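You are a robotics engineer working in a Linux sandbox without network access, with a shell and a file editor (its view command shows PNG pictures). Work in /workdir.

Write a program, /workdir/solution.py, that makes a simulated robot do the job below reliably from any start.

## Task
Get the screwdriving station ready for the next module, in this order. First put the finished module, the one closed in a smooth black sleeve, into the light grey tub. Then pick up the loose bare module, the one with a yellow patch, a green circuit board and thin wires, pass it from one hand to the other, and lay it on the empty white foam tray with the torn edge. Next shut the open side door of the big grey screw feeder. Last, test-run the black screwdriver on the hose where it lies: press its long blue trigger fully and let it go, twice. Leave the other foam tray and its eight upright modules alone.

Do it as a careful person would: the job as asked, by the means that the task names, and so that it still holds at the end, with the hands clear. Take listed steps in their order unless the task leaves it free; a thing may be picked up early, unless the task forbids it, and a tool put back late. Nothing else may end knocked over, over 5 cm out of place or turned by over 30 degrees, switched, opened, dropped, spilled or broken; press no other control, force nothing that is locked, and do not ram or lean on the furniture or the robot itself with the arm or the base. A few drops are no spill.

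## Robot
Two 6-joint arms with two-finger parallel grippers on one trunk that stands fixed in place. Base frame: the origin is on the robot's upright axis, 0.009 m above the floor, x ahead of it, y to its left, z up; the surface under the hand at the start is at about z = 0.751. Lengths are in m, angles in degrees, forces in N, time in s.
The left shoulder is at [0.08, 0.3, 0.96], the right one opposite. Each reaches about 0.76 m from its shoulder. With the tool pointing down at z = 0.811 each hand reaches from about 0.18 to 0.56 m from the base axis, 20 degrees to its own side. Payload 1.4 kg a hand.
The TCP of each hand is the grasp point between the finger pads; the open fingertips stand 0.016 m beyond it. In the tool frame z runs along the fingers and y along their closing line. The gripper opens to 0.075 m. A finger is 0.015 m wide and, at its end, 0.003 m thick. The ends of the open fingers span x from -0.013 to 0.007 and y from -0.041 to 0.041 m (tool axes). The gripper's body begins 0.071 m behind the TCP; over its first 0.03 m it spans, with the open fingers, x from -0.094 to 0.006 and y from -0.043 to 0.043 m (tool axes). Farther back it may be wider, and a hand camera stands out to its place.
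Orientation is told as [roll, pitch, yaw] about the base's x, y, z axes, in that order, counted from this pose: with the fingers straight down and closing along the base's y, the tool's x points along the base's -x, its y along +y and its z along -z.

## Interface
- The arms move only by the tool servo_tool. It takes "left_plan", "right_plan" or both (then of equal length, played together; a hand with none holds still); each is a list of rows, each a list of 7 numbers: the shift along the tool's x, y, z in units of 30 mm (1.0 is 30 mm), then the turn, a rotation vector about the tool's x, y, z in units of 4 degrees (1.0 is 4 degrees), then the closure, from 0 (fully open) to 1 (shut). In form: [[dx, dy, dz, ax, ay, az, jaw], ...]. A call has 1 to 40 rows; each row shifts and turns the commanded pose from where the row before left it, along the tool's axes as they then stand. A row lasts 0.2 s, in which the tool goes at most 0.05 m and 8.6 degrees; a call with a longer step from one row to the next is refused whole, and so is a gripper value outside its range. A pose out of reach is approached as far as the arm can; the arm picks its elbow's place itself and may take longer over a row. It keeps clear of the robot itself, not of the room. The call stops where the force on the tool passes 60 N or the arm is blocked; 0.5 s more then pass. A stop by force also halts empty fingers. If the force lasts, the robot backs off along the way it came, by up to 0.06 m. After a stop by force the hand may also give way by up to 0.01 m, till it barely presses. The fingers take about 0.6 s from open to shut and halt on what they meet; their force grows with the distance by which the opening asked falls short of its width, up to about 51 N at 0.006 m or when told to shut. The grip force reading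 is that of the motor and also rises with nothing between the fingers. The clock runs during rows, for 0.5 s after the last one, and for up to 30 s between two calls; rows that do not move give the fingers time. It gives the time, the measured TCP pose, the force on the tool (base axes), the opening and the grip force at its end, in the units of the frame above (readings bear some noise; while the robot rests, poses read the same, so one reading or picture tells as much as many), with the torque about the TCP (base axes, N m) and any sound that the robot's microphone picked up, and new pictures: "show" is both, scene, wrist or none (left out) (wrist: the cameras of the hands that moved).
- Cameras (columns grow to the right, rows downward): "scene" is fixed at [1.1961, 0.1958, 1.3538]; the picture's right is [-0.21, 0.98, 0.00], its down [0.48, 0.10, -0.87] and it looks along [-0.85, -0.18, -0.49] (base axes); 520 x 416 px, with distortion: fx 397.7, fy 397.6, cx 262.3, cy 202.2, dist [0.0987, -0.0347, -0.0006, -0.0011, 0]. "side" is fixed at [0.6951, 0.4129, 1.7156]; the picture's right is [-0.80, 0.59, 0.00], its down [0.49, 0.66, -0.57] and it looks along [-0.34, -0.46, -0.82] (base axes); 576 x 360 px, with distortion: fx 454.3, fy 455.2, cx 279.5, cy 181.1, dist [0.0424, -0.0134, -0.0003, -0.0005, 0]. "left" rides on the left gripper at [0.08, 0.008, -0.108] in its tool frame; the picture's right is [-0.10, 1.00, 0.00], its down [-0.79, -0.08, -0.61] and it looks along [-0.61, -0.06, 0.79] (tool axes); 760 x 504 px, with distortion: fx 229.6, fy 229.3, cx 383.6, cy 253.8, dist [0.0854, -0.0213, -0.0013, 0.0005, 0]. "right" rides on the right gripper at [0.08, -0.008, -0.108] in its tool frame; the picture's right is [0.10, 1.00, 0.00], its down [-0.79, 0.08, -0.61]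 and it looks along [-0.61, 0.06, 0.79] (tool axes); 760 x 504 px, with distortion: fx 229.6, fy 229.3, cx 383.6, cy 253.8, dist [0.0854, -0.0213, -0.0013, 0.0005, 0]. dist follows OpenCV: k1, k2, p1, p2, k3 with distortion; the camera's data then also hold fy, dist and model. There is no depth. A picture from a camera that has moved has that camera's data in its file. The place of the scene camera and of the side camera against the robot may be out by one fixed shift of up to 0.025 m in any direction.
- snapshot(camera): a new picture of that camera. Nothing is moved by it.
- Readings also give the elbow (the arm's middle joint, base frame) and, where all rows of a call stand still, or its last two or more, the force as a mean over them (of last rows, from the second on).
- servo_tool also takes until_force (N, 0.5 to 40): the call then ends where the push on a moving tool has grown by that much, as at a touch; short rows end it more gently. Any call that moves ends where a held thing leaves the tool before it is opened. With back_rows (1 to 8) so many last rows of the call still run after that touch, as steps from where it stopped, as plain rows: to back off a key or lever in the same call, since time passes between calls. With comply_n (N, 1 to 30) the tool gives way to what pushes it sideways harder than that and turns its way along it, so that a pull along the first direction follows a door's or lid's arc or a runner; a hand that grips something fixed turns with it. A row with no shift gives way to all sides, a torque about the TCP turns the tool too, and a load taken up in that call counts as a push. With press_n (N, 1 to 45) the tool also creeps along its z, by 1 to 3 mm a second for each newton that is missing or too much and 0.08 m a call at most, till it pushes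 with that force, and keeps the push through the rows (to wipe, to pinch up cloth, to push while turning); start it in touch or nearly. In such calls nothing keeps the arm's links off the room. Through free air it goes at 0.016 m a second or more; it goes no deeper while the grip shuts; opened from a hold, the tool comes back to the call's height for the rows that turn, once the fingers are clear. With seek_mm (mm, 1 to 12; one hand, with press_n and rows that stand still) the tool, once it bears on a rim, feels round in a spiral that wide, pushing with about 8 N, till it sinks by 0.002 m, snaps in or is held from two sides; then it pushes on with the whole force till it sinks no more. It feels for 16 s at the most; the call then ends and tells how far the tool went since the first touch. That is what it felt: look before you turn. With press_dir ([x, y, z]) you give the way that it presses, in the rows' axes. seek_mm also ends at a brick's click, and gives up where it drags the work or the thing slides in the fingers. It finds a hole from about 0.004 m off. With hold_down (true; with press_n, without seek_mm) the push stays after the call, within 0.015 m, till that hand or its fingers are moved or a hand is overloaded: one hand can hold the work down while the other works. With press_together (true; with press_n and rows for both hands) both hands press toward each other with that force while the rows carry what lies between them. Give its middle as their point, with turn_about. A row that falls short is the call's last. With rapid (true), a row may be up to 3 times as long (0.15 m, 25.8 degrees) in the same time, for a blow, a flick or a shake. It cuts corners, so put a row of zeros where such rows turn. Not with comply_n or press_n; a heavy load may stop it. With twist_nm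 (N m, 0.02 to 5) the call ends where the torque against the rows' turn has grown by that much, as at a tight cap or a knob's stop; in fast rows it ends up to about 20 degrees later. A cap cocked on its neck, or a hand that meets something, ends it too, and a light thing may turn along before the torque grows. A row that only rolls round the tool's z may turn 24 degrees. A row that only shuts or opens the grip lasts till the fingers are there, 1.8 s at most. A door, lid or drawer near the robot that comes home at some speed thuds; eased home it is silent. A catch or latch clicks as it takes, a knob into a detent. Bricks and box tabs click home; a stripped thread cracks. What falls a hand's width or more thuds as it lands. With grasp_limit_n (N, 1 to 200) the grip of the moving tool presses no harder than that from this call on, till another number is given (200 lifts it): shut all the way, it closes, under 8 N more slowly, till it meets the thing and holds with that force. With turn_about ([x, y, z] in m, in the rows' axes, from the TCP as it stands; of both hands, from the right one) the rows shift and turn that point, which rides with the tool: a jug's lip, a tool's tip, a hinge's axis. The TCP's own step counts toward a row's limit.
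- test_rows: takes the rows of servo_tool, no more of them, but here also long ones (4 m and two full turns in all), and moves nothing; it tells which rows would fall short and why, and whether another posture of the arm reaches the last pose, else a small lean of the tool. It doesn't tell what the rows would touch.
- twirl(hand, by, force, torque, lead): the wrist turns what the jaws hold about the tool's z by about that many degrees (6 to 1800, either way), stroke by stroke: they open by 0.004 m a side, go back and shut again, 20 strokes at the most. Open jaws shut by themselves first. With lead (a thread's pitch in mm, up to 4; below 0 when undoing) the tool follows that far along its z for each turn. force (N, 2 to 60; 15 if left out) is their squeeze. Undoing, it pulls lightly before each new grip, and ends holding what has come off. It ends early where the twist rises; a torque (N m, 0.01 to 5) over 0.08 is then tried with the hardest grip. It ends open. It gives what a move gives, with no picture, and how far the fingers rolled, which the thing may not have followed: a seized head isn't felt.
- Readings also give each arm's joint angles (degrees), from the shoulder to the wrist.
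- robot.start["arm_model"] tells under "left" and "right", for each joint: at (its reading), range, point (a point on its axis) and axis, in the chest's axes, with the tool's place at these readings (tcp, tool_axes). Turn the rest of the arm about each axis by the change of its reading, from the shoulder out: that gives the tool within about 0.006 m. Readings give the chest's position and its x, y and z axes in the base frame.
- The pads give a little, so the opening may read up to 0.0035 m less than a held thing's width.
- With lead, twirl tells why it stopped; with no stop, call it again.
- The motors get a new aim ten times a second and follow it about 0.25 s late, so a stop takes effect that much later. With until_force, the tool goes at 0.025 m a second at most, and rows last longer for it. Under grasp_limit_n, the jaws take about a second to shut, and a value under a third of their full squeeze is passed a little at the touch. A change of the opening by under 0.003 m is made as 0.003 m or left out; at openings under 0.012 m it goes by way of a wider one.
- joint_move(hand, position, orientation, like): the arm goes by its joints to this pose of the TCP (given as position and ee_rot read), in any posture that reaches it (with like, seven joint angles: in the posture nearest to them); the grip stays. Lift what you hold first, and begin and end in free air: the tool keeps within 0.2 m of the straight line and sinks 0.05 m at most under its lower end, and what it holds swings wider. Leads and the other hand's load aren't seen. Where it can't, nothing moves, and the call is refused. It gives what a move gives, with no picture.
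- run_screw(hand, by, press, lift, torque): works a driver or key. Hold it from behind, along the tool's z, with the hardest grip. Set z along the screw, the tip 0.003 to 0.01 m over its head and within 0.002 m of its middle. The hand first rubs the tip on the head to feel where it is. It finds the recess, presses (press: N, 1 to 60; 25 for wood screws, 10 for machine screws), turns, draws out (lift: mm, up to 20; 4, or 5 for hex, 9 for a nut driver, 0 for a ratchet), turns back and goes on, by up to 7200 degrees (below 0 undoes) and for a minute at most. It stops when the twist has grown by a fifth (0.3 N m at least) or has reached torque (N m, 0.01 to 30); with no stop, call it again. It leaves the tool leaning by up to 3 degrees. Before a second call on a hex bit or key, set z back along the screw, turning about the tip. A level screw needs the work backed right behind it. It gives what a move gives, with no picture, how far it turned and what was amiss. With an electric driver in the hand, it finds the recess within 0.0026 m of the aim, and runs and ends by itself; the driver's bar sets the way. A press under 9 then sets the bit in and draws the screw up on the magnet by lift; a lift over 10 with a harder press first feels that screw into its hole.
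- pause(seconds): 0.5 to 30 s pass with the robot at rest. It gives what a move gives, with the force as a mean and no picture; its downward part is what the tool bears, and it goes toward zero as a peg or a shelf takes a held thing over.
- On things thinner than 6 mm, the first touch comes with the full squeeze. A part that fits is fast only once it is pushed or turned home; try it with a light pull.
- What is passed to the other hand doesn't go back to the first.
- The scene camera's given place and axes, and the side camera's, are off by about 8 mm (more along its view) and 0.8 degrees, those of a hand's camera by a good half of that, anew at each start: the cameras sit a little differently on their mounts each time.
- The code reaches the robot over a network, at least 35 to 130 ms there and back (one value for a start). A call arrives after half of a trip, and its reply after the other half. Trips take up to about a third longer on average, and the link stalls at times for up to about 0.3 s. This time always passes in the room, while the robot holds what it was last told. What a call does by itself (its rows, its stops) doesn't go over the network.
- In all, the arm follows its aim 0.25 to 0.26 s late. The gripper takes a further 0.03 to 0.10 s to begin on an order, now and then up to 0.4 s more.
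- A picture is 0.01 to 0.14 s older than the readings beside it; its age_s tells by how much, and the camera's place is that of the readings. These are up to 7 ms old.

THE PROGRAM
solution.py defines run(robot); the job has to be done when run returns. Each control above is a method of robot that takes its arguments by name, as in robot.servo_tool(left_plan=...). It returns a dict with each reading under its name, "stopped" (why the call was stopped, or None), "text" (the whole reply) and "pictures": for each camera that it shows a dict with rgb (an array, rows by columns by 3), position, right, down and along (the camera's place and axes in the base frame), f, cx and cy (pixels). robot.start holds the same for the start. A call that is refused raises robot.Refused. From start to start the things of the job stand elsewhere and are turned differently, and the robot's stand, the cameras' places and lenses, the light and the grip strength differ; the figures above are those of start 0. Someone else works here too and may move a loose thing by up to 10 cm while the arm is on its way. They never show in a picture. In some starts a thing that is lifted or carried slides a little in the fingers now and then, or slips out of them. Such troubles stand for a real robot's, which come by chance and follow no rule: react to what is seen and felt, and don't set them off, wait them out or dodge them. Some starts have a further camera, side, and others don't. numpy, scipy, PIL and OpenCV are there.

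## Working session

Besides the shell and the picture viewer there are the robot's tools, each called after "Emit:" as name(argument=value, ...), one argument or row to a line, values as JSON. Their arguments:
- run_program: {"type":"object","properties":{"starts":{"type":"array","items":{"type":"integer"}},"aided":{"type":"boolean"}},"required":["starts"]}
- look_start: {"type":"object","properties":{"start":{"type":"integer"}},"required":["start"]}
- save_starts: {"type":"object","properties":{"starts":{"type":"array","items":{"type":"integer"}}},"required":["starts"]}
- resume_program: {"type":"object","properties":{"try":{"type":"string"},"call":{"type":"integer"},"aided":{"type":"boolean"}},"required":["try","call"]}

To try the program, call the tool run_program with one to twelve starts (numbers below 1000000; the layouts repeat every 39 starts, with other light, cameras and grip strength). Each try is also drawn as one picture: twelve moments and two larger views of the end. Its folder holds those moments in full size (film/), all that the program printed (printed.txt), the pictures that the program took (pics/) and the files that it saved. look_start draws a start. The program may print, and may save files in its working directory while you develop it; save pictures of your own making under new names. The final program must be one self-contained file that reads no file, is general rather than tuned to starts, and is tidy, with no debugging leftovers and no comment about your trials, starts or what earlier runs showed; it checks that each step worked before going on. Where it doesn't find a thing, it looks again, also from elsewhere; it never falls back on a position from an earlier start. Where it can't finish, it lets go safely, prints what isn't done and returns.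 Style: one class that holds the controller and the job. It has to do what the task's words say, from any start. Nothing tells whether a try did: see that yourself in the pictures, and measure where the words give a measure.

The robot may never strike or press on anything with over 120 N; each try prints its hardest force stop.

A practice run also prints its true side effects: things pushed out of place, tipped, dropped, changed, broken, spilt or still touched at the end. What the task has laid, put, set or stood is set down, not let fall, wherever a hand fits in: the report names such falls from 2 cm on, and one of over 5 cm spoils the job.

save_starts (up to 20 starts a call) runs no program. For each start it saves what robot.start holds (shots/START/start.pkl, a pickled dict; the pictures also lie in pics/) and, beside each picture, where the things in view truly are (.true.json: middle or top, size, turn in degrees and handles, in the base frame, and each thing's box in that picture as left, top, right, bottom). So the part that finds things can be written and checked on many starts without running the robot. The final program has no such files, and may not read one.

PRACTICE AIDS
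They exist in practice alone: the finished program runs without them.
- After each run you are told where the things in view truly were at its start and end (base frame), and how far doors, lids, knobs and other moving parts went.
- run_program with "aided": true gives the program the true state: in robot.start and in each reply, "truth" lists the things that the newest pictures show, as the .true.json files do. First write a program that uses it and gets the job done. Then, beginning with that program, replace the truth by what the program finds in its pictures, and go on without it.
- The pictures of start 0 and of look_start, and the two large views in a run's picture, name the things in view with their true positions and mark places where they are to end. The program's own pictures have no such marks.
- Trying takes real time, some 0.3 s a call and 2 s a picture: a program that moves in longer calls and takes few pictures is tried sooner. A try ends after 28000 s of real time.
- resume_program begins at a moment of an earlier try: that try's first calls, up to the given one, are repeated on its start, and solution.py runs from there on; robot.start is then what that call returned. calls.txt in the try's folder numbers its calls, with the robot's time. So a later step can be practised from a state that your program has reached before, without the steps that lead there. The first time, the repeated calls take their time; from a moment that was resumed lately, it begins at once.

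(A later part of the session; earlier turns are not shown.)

Emit:
run_program(
  starts=[232128,171115,250185,401715,927842,904890,878688,310471],
)

```text
start 232128: the program ran to its end; ended at 296 s after 146 calls; force stops 0; side effects: none; picture: runs/046_start232128/film.png
truly, at the start (base frame, m): sleeved module middle [0.335, -0.041, 0.759], turned -65.0 degrees; pass tub middle [0.429, 0.191, 0.769], turned -103.0 degrees; electronics module middle [0.298, 0.088, 0.759], turned 80.0 degrees; torn foam tray middle [0.722, 0.014, 0.758], turned 85.0 degrees; separator door middle [0.6, -0.159, 0.965], turned to 40.0 degrees (shut 0.0, open 110.0); screwdriver trigger middle [0.41, -0.209, 0.793], turned to -0.0 degrees (shut 0.0, open 3.0); screwdriver hose bundle middle [0.455, -0.317, 0.758]; clear screw tube middle [0.472, -0.21, 0.813]; auto-feed screwdriver middle [0.455, -0.162, 0.772], turned -145.0 degrees; tape strip middle [0.535, 0.16, 0.751], turned -95.0 degrees; round sticker middle [0.586, 0.221, 0.751], turned -25.0 degrees; feeder power switch middle [0.543, -0.335, 1.065], turned to 24.0 degrees (shut -24.0, open 24.0); vibration dial middle [0.574, -0.267, 1.059], turned to 0.0 degrees (shut -110.0, open 110.0); counter reset button middle [0.612, -0.327, 1.052], slid to -0.0 (shut 0.0, open 0.002); screw feeder middle [0.676, -0.32, 0.901], turned -178.0 degrees; manual feed button middle [0.708, -0.193, 0.809], slid to -0.0 (shut 0.0, open 0.002)
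truly, at the end (base frame, m): sleeved module middle [0.43, 0.188, 0.763], turned -9.0 degrees; pass tub middle [0.429, 0.191, 0.769], turned -103.0 degrees; electronics module middle [0.706, 0.023, 0.773], turned 1.0 degrees; torn foam tray middle [0.722, 0.014, 0.758], turned 85.0 degrees; separator door middle [0.588, -0.2, 0.965], turned to 0.0 degrees (shut 0.0, open 110.0); screwdriver trigger middle [0.41, -0.209, 0.793], turned to -0.0 degrees (shut 0.0, open 3.0); screwdriver direction switch middle [0.358, -0.241, 0.79], slid to -0.004 (shut -0.004, open 0.004); screwdriver hose bundle middle [0.455, -0.317, 0.758]; feeder power switch middle [0.543, -0.335, 1.065], turned to 24.0 degrees (shut -24.0, open 24.0); clear screw tube middle [0.472, -0.21, 0.814]; auto-feed screwdriver middle [0.455, -0.162, 0.772], turned -145.0 degrees; vibration dial middle [0.574, -0.267, 1.059], turned to -0.0 degrees (shut -110.0, open 110.0); counter reset button middle [0.612, -0.327, 1.052], slid to -0.0 (shut 0.0, open 0.002)
truly, parts that move: separator door turns from 0 (shut) to 110 (open) degrees: 40 at the start, 0 to 40 on the way, 0 at the end; screwdriver trigger turns from 0 (shut) to 3 (open) degrees: -0 at the start, -0 to 3.4 on the way, -0 at the end; feeder power switch turns from -24 (shut) to 24 (open) degrees: 24 at the start, 24 to 24 on the way, 24 at the end; vibration dial turns from -110 (shut) to 110 (open) degrees: 0 at the start, 0 to 0 on the way, -0 at the end; counter reset button slides from 0 (shut) to 2 (open) mm: -0 at the start, -0 to -0 on the way, -0 at the end; manual feed button slides from 0 (shut) to 2 (open) mm: -0 at the start, -0 to -0 on the way, -0 at the end; screwdriver direction switch slides from -4 (shut) to 4 (open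) mm: -4 at the start, -4 to -4 on the way, -4 at the end; change bit button slides from 0 (shut) to 2 (open) mm: -0 at the start, -0 to -0 on the way, -0 at the end
The job is done.

start 171115: the program ran to its end; ended at 298 s after 162 calls; force stops 0; side effects: none; picture: runs/046_start171115/film.png
truly, at the start (base frame, m): sleeved module middle [0.316, 0.046, 0.777], turned -66.0 degrees; pass tub middle [0.48, 0.314, 0.786], turned 76.0 degrees; electronics module middle [0.435, 0.143, 0.777], turned -136.0 degrees; torn foam tray middle [0.729, 0.129, 0.775], turned -49.0 degrees; separator door middle [0.576, -0.082, 0.982], turned to 34.0 degrees (shut 0.0, open 110.0); screwdriver trigger middle [0.388, -0.124, 0.811], turned to -0.0 degrees (shut 0.0, open 3.0); screwdriver direction switch middle [0.336, -0.155, 0.808], slid to -0.004 (shut -0.004, open 0.004); tape strip middle [0.52, 0.243, 0.769], turned -96.0 degrees; screwdriver hose bundle middle [0.465, -0.253, 0.776]; round sticker middle [0.572, 0.303, 0.769], turned -26.0 degrees; clear screw tube middle [0.45, -0.125, 0.831]; auto-feed screwdriver middle [0.434, -0.077, 0.79], turned -146.0 degrees; feeder power switch middle [0.518, -0.252, 1.083], turned to 24.0 degrees (shut -24.0, open 24.0); vibration dial middle [0.551, -0.184, 1.077], turned to 0.0 degrees (shut -110.0, open 110.0); screw feeder middle [0.652, -0.24, 0.918], turned -179.0 degrees; counter reset button middle [0.587, -0.246, 1.07], slid to -0.0 (shut 0.0, open 0.002)
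truly, at the end (base frame, m): sleeved module middle [0.478, 0.312, 0.781], turned -20.0 degrees; pass tub middle [0.48, 0.314, 0.786], turned 76.0 degrees; electronics module middle [0.744, 0.138, 0.791], turned -32.0 degrees; torn foam tray middle [0.729, 0.129, 0.775], turned -49.0 degrees; separator door middle [0.566, -0.118, 0.982], turned to 0.0 degrees (shut 0.0, open 110.0); screwdriver trigger middle [0.388, -0.124, 0.811], turned to -0.0 degrees (shut 0.0, open 3.0); screwdriver direction switch middle [0.336, -0.155, 0.808], slid to -0.004 (shut -0.004, open 0.004); feeder power switch middle [0.518, -0.252, 1.083], turned to 24.0 degrees (shut -24.0, open 24.0); screwdriver hose bundle middle [0.465, -0.253, 0.776]; tape strip middle [0.52, 0.243, 0.769], turned -96.0 degrees
truly, parts that move: separator door turns from 0 (shut) to 110 (open) degrees: 34 at the start, 0 to 34 on the way, 0 at the end; screwdriver trigger turns from 0 (shut) to 3 (open) degrees: -0 at the start, -0 to 3.4 on the way, -0 at the end; screwdriver direction switch slides from -4 (shut) to 4 (open) mm: -4 at the start, -4 to -4 on the way, -4 at the end; feeder power switch turns from -24 (shut) to 24 (open) degrees: 24 at the start, 24 to 24 on the way, 24 at the end; vibration dial turns from -110 (shut) to 110 (open) degrees: 0 at the start, 0 to 0 on the way, -0 at the end; counter reset button slides from 0 (shut) to 2 (open) mm: -0 at the start, -0 to -0 on the way, -0 at the end; manual feed button slides from 0 (shut) to 2 (open) mm: -0 at the start, -0 to -0 on the way, -0 at the end; change bit button slides from 0 (shut) to 2 (open) mm: -0 at the start, -0 to -0 on the way, -0 at the end
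The job is done.

start 250185: the program ran to its end; ended at 350 s after 182 calls; force stops 0; side effects: none; picture: runs/046_start250185/film.png
truly, at the start (base frame, m): sleeved module middle [0.335, -0.041, 0.759], turned -65.0 degrees; pass tub middle [0.429, 0.191, 0.769], turned -103.0 degrees; electronics module middle [0.298, 0.088, 0.759], turned 80.0 degrees; torn foam tray middle [0.722, 0.014, 0.758], turned 85.0 degrees; separator door middle [0.6, -0.159, 0.965], turned to 40.0 degrees (shut 0.0, open 110.0); screwdriver trigger middle [0.41, -0.209, 0.793], turned to -0.0 degrees (shut 0.0, open 3.0); screwdriver direction switch middle [0.358, -0.241, 0.79], slid to -0.004 (shut -0.004, open 0.004); screwdriver hose bundle middle [0.455, -0.317, 0.758]; clear screw tube middle [0.472, -0.21, 0.813]; auto-feed screwdriver middle [0.455, -0.162, 0.772], turned -145.0 degrees; tape strip middle [0.535, 0.16, 0.751], turned -95.0 degrees; round sticker middle [0.586, 0.221, 0.751], turned -25.0 degrees; feeder power switch middle [0.543, -0.335, 1.065], turned to 24.0 degrees (shut -24.0, open 24.0); vibration dial middle [0.574, -0.267, 1.059], turned to 0.0 degrees (shut -110.0, open 110.0); counter reset button middle [0.612, -0.327, 1.052], slid to -0.0 (shut 0.0, open 0.002); screw feeder middle [0.676, -0.32, 0.901], turned -178.0 degrees
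truly, at the end (base frame, m): sleeved module middle [0.434, 0.192, 0.763], turned -17.0 degrees; pass tub middle [0.429, 0.191, 0.769], turned -103.0 degrees; electronics module middle [0.718, 0.007, 0.773], turned -28.0 degrees; torn foam tray middle [0.722, 0.014, 0.758], turned 85.0 degrees; separator door middle [0.588, -0.2, 0.965], turned to -0.0 degrees (shut 0.0, open 110.0); screwdriver trigger middle [0.41, -0.209, 0.793], turned to -0.0 degrees (shut 0.0, open 3.0); screwdriver direction switch middle [0.358, -0.241, 0.79], slid to -0.004 (shut -0.004, open 0.004); screwdriver hose bundle middle [0.455, -0.317, 0.758]; feeder power switch middle [0.543, -0.335, 1.065], turned to 24.0 degrees (shut -24.0, open 24.0); clear screw tube middle [0.471, -0.21, 0.814]; auto-feed screwdriver middle [0.455, -0.162, 0.772], turned -145.0 degrees; vibration dial middle [0.574, -0.267, 1.059], turned to -0.0 degrees (shut -110.0, open 110.0); counter reset button middle [0.612, -0.327, 1.052], slid to -0.0 (shut 0.0, open 0.002)
truly, parts that move: separator door turns from 0 (shut) to 110 (open) degrees: 40 at the start, -0 to 40 on the way, -0 at the end; screwdriver trigger turns from 0 (shut) to 3 (open) degrees: -0 at the start, -0 to 3.4 on the way, -0 at the end; screwdriver direction switch slides from -4 (shut) to 4 (open) mm: -4 at the start, -4 to -4 on the way, -4 at the end; feeder power switch turns from -24 (shut) to 24 (open) degrees: 24 at the start, 24 to 24 on the way, 24 at the end; vibration dial turns from -110 (shut) to 110 (open) degrees: 0 at the start, 0 to 0 on the way, -0 at the end; counter reset button slides from 0 (shut) to 2 (open) mm: -0 at the start, -0 to -0 on the way, -0 at the end; manual feed button slides from 0 (shut) to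 2 (open) mm: -0 at the start, -0 to -0 on the way, -0 at the end; change bit button slides from 0 (shut) to 2 (open) mm: -0 at the start, -0 to -0 on the way, -0 at the end
The job is done.

start 401715: the program ran to its end; ended at 317 s after 151 calls; force stops 0; side effects: none; picture: runs/046_start401715/film.png
truly, at the start (base frame, m): sleeved module middle [0.409, -0.12, 0.766], turned -58.0 degrees; pass tub middle [0.401, 0.196, 0.776], turned -174.0 degrees; electronics module middle [0.526, 0.014, 0.767], turned -158.0 degrees; torn foam tray middle [0.761, 0.069, 0.765], turned 48.0 degrees; separator door middle [0.685, -0.21, 0.972], turned to 34.8 degrees (shut 0.0, open 110.0); screwdriver trigger middle [0.505, -0.279, 0.801], turned to -0.0 degrees (shut 0.0, open 3.0); screwdriver direction switch middle [0.457, -0.317, 0.798], slid to -0.004 (shut -0.004, open 0.004); auto-feed screwdriver middle [0.544, -0.226, 0.78], turned -138.0 degrees; clear screw tube middle [0.566, -0.271, 0.821]; screwdriver hose bundle middle [0.596, -0.369, 0.765]; round sticker middle [0.627, 0.17, 0.758], turned -18.0 degrees; tape strip middle [0.583, 0.104, 0.758], turned -88.0 degrees; feeder power switch middle [0.652, -0.387, 1.073], turned to 24.0 degrees (shut -24.0, open 24.0); vibration dial middle [0.675, -0.315, 1.066], turned to 0.0 degrees (shut -110.0, open 110.0); screw feeder middle [0.782, -0.356, 0.908], turned -171.0 degrees; counter reset button middle [0.719, -0.371, 1.06], slid to -0.0 (shut 0.0, open 0.002)
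truly, at the end (base frame, m): sleeved module middle [0.4, 0.197, 0.77], turned -80.0 degrees; pass tub middle [0.401, 0.196, 0.776], turned -174.0 degrees; electronics module middle [0.754, 0.088, 0.781], turned -22.0 degrees; torn foam tray middle [0.761, 0.069, 0.765], turned 48.0 degrees; separator door middle [0.68, -0.247, 0.972], turned to 0.0 degrees (shut 0.0, open 110.0); screwdriver trigger middle [0.505, -0.279, 0.801], turned to -0.0 degrees (shut 0.0, open 3.0); screwdriver direction switch middle [0.457, -0.317, 0.798], slid to -0.004 (shut -0.004, open 0.004); module holder middle [0.536, 0.675, 0.772], turned -85.0 degrees; clear screw tube middle [0.566, -0.271, 0.821]; auto-feed screwdriver middle [0.544, -0.226, 0.78], turned -138.0 degrees; screwdriver hose bundle middle [0.596, -0.369, 0.765]
truly, parts that move: separator door turns from 0 (shut) to 110 (open) degrees: 34.8 at the start, 0 to 34.8 on the way, 0 at the end; screwdriver trigger turns from 0 (shut) to 3 (open) degrees: -0 at the start, -0 to 3.4 on the way, -0 at the end; screwdriver direction switch slides from -4 (shut) to 4 (open) mm: -4 at the start, -4 to -4 on the way, -4 at the end; feeder power switch turns from -24 (shut) to 24 (open) degrees: 24 at the start, 24 to 24 on the way, 24 at the end; vibration dial turns from -110 (shut) to 110 (open) degrees: 0 at the start, 0 to 0 on the way, -0 at the end; counter reset button slides from 0 (shut) to 2 (open) mm: -0 at the start, -0 to -0 on the way, -0 at the end; manual feed button slides from 0 (shut) to 2 (open) mm: -0 at the start, -0 to -0 on the way, -0 at the end; change bit button slides from 0 (shut) to 2 (open) mm: -0 at the start, -0 to -0 on the way, -0 at the end
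The job is done.

start 927842: the program ran to its end; ended at 348 s after 174 calls; force stops 0; side effects: none; picture: runs/046_start927842/film.png
truly, at the start (base frame, m): sleeved module middle [0.437, -0.132, 0.776], turned -55.0 degrees; pass tub middle [0.623, 0.204, 0.785], turned -66.0 degrees; electronics module middle [0.29, 0.077, 0.776], turned 166.0 degrees; torn foam tray middle [0.71, 0.012, 0.774], turned -80.0 degrees; separator door middle [0.716, -0.21, 0.981], turned to 33.9 degrees (shut 0.0, open 110.0); screwdriver trigger middle [0.54, -0.286, 0.81], turned to -0.0 degrees (shut 0.0, open 3.0); screwdriver direction switch middle [0.494, -0.327, 0.807], slid to -0.004 (shut -0.004, open 0.004); auto-feed screwdriver middle [0.576, -0.231, 0.789], turned -135.0 degrees; clear screw tube middle [0.6, -0.276, 0.83]; screwdriver hose bundle middle [0.606, -0.385, 0.775]; tape strip middle [0.6, 0.099, 0.768], turned -85.0 degrees; feeder power switch middle [0.692, -0.387, 1.082], turned to 24.0 degrees (shut -24.0, open 24.0); vibration dial middle [0.711, -0.314, 1.076], turned to 0.0 degrees (shut -110.0, open 110.0); module holder middle [0.525, 0.668, 0.782], turned -82.0 degrees; screw feeder middle [0.821, -0.35, 0.917], turned -168.0 degrees; counter reset button middle [0.758, -0.368, 1.069], slid to -0.0 (shut 0.0, open 0.002)
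truly, at the end (base frame, m): sleeved module middle [0.626, 0.199, 0.78], turned 20.0 degrees; pass tub middle [0.625, 0.201, 0.785], turned -66.0 degrees; electronics module middle [0.712, 0.014, 0.79], turned -32.0 degrees; torn foam tray middle [0.71, 0.012, 0.774], turned -80.0 degrees; separator door middle [0.714, -0.247, 0.981], turned to 0.0 degrees (shut 0.0, open 110.0); screwdriver trigger middle [0.54, -0.286, 0.81], turned to -0.0 degrees (shut 0.0, open 3.0); screwdriver direction switch middle [0.494, -0.327, 0.807], slid to -0.004 (shut -0.004, open 0.004)
truly, parts that move: separator door turns from 0 (shut) to 110 (open) degrees: 33.9 at the start, 0 to 33.9 on the way, 0 at the end; screwdriver trigger turns from 0 (shut) to 3 (open) degrees: -0 at the start, -0 to 3.4 on the way, -0 at the end; screwdriver direction switch slides from -4 (shut) to 4 (open) mm: -4 at the start, -4 to -4 on the way, -4 at the end; feeder power switch turns from -24 (shut) to 24 (open) degrees: 24 at the start, 24 to 24 on the way, 24 at the end; vibration dial turns from -110 (shut) to 110 (open) degrees: 0 at the start, 0 to 0 on the way, -0 at the end; counter reset button slides from 0 (shut) to 2 (open) mm: -0 at the start, -0 to -0 on the way, -0 at the end; manual feed button slides from 0 (shut) to 2 (open) mm: -0 at the start, -0 to -0 on the way, -0 at the end; change bit button slides from 0 (shut) to 2 (open) mm: -0 at the start, -0 to -0 on the way, -0 at the end
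The job is done.

start 904890: the program ran to its end; ended at 348 s after 171 calls; force stops 0; side effects: none; picture: runs/046_start904890/film.png
truly, at the start (base frame, m): sleeved module middle [0.333, -0.191, 0.772], turned -64.0 degrees; pass tub middle [0.534, 0.099, 0.78], turned -95.0 degrees; electronics module middle [0.275, -0.109, 0.773], turned -16.0 degrees; torn foam tray middle [0.702, -0.065, 0.771], turned 120.0 degrees; separator door middle [0.6, -0.308, 0.978], turned to 40.0 degrees (shut 0.0, open 110.0); screwdriver trigger middle [0.41, -0.36, 0.807], turned to -0.0 degrees (shut 0.0, open 3.0); screwdriver direction switch middle [0.358, -0.393, 0.804], slid to -0.004 (shut -0.004, open 0.004); auto-feed screwdriver middle [0.455, -0.312, 0.786], turned -144.0 degrees; clear screw tube middle [0.471, -0.36, 0.827]; screwdriver hose bundle middle [0.467, -0.482, 0.772]; round sticker middle [0.582, 0.071, 0.764], turned -24.0 degrees; tape strip middle [0.531, 0.011, 0.764], turned -95.0 degrees; module holder middle [0.549, 0.584, 0.78], turned -91.0 degrees; vibration dial middle [0.575, -0.416, 1.072], turned to 0.0 degrees (shut -110.0, open 110.0); screw feeder middle [0.677, -0.469, 0.914], turned -177.0 degrees; reject tub middle [0.759, 0.45, 0.78], turned -90.0 degrees
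truly, at the end (base frame, m): sleeved module middle [0.531, 0.095, 0.776], turned -10.0 degrees; pass tub middle [0.534, 0.099, 0.78], turned -95.0 degrees; electronics module middle [0.707, -0.063, 0.787], turned -10.0 degrees; torn foam tray middle [0.702, -0.065, 0.771], turned 120.0 degrees; separator door middle [0.588, -0.349, 0.978], turned to 0.0 degrees (shut 0.0, open 110.0); screwdriver trigger middle [0.41, -0.36, 0.807], turned to -0.0 degrees (shut 0.0, open 3.0); screwdriver direction switch middle [0.358, -0.393, 0.804], slid to -0.004 (shut -0.004, open 0.004); clear screw tube middle [0.471, -0.36, 0.827]; screwdriver hose bundle middle [0.467, -0.482, 0.772]; auto-feed screwdriver middle [0.455, -0.312, 0.786], turned -144.0 degrees; feeder power switch middle [0.544, -0.484, 1.079], turned to 24.0 degrees (shut -24.0, open 24.0); vibration dial middle [0.575, -0.416, 1.072], turned to -0.0 degrees (shut -110.0, open 110.0); counter reset button middle [0.612, -0.476, 1.066], slid to -0.0 (shut 0.0, open 0.002); screw feeder middle [0.677, -0.469, 0.914], turned -177.0 degrees
truly, parts that move: separator door turns from 0 (shut) to 110 (open) degrees: 40 at the start, 0 to 40 on the way, 0 at the end; screwdriver trigger turns from 0 (shut) to 3 (open) degrees: -0 at the start, -0 to 3.4 on the way, -0 at the end; screwdriver direction switch slides from -4 (shut) to 4 (open) mm: -4 at the start, -4 to -4 on the way, -4 at the end; vibration dial turns from -110 (shut) to 110 (open) degrees: 0 at the start, 0 to 0 on the way, -0 at the end; manual feed button slides from 0 (shut) to 2 (open) mm: -0 at the start, -0 to -0 on the way, -0 at the end; change bit button slides from 0 (shut) to 2 (open) mm: -0 at the start, -0 to -0 on the way, -0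 at the end; feeder power switch turns from -24 (shut) to 24 (open) degrees: 24 at the start, 24 to 24 on the way, 24 at the end; counter reset button slides from 0 (shut) to 2 (open) mm: -0 at the start, -0 to -0 on the way, -0 at the end
The job is done.

start 878688: the program ran to its end; ended at 321 s after 162 calls; force stops 0; side effects: none; picture: runs/046_start878688/film.png
truly, at the start (base frame, m): sleeved module middle [0.385, -0.067, 0.775], turned -53.0 degrees; pass tub middle [0.39, 0.267, 0.783], turned -24.0 degrees; electronics module middle [0.267, 0.11, 0.775], turned 117.0 degrees; torn foam tray middle [0.663, 0.154, 0.773], turned -128.0 degrees; separator door middle [0.671, -0.126, 0.98], turned to 44.0 degrees (shut 0.0, open 110.0); screwdriver trigger middle [0.492, -0.218, 0.809], turned to -0.0 degrees (shut 0.0, open 3.0); screwdriver direction switch middle [0.447, -0.259, 0.806], slid to -0.004 (shut -0.004, open 0.004); clear screw tube middle [0.552, -0.206, 0.829]; auto-feed screwdriver middle [0.527, -0.162, 0.788], turned -133.0 degrees; screwdriver hose bundle middle [0.58, -0.322, 0.774]; round sticker middle [0.58, 0.238, 0.766], turned -13.0 degrees; tape strip middle [0.541, 0.169, 0.766], turned -84.0 degrees; feeder power switch middle [0.647, -0.315, 1.081], turned to 24.0 degrees (shut -24.0, open 24.0); vibration dial middle [0.664, -0.241, 1.074], turned to 0.0 degrees (shut -110.0, open 110.0); screw feeder middle [0.774, -0.274, 0.916], turned -167.0 degrees; counter reset button middle [0.713, -0.294, 1.068], slid to -0.0 (shut 0.0, open 0.002)
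truly, at the end (base frame, m): sleeved module middle [0.387, 0.267, 0.779], turned 60.0 degrees; pass tub middle [0.387, 0.269, 0.783], turned -24.0 degrees; electronics module middle [0.679, 0.152, 0.789], turned -23.0 degrees; torn foam tray middle [0.663, 0.154, 0.773], turned -128.0 degrees; separator door middle [0.665, -0.173, 0.98], turned to -0.0 degrees (shut 0.0, open 110.0); screwdriver trigger middle [0.492, -0.218, 0.809], turned to -0.0 degrees (shut 0.0, open 3.0); screwdriver direction switch middle [0.447, -0.259, 0.806], slid to -0.004 (shut -0.004, open 0.004); module holder middle [0.451, 0.736, 0.781], turned -80.0 degrees; screwdriver hose bundle middle [0.58, -0.322, 0.774]
truly, parts that move: separator door turns from 0 (shut) to 110 (open) degrees: 44 at the start, -0 to 44 on the way, -0 at the end; screwdriver trigger turns from 0 (shut) to 3 (open) degrees: -0 at the start, -0 to 3.4 on the way, -0 at the end; screwdriver direction switch slides from -4 (shut) to 4 (open) mm: -4 at the start, -4 to -4 on the way, -4 at the end; feeder power switch turns from -24 (shut) to 24 (open) degrees: 24 at the start, 24 to 24 on the way, 24 at the end; vibration dial turns from -110 (shut) to 110 (open) degrees: 0 at the start, 0 to 0 on the way, -0 at the end; counter reset button slides from 0 (shut) to 2 (open) mm: -0 at the start, -0 to -0 on the way, -0 at the end; manual feed button slides from 0 (shut) to 2 (open) mm: -0 at the start, -0 to -0 on the way, -0 at the end; change bit button slides from 0 (shut) to 2 (open) mm: -0 at the start, -0 to -0 on the way, -0 at the end
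The job is done.

start 310471: the program ran to its end; ended at 330 s after 160 calls; force stops 0; side effects: none; picture: runs/046_start310471/film.png
truly, at the start (base frame, m): sleeved module middle [0.381, 0.238, 0.774], turned -13.0 degrees; pass tub middle [0.207, 0.547, 0.782], turned -105.0 degrees; electronics module middle [0.285, 0.314, 0.775], turned 25.0 degrees; torn foam tray middle [0.495, 0.593, 0.773], turned -13.0 degrees; separator door middle [0.639, 0.373, 0.98], turned to 40.0 degrees (shut 0.0, open 110.0); screwdriver trigger middle [0.561, 0.192, 0.808], turned to -0.0 degrees (shut 0.0, open 3.0); auto-feed screwdriver middle [0.551, 0.257, 0.788], turned -93.0 degrees; clear screw tube middle [0.599, 0.24, 0.829]; screwdriver direction switch middle [0.553, 0.131, 0.806], slid to -0.004 (shut -0.004, open 0.004); tape strip middle [0.347, 0.519, 0.766], turned -43.0 degrees; round sticker middle [0.332, 0.596, 0.766], turned 27.0 degrees; screwdriver hose bundle middle [0.686, 0.169, 0.773]; vibration dial middle [0.707, 0.286, 1.074], turned to 0.0 degrees (shut -110.0, open 110.0); manual feed button middle [0.732, 0.436, 0.824], slid to -0.0 (shut 0.0, open 0.002); change bit button middle [0.731, 0.434, 0.798], slid to -0.0 (shut 0.0, open 0.002); screw feeder middle [0.812, 0.332, 0.916], turned -126.0 degrees
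truly, at the end (base frame, m): sleeved module middle [0.206, 0.543, 0.778], turned -9.0 degrees; pass tub middle [0.207, 0.547, 0.782], turned -105.0 degrees; electronics module middle [0.501, 0.611, 0.789], turned 11.0 degrees; torn foam tray middle [0.495, 0.593, 0.773], turned -13.0 degrees; separator door middle [0.663, 0.337, 0.98], turned to 0.0 degrees (shut 0.0, open 110.0); screwdriver trigger middle [0.561, 0.192, 0.808], turned to -0.0 degrees (shut 0.0, open 3.0); tape strip middle [0.347, 0.519, 0.766], turned -43.0 degrees; round sticker middle [0.332, 0.596, 0.766], turned 27.0 degrees
truly, parts that move: separator door turns from 0 (shut) to 110 (open) degrees: 40 at the start, 0 to 40 on the way, 0 at the end; screwdriver trigger turns from 0 (shut) to 3 (open) degrees: -0 at the start, -0 to 3.4 on the way, -0 at the end; screwdriver direction switch slides from -4 (shut) to 4 (open) mm: -4 at the start, -4 to -4 on the way, -4 at the end; vibration dial turns from -110 (shut) to 110 (open) degrees: 0 at the start, 0 to 0 on the way, -0 at the end; manual feed button slides from 0 (shut) to 2 (open) mm: -0 at the start, -0 to -0 on the way, -0 at the end; change bit button slides from 0 (shut) to 2 (open) mm: -0 at the start, -0 to -0 on the way, -0 at the end; feeder power switch turns from -24 (shut) to 24 (open) degrees: 24 at the start, 24 to 24 on the way, 24 at the end; counter reset button slides from 0 (shut) to 2 (open) mm: -0 at the start, -0 to -0 on the way, -0 at the end
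The job is done.
```

```bash
cd /workdir; cp solution.py dev/bak/solution_v2.py
```

```text
(no output)
```

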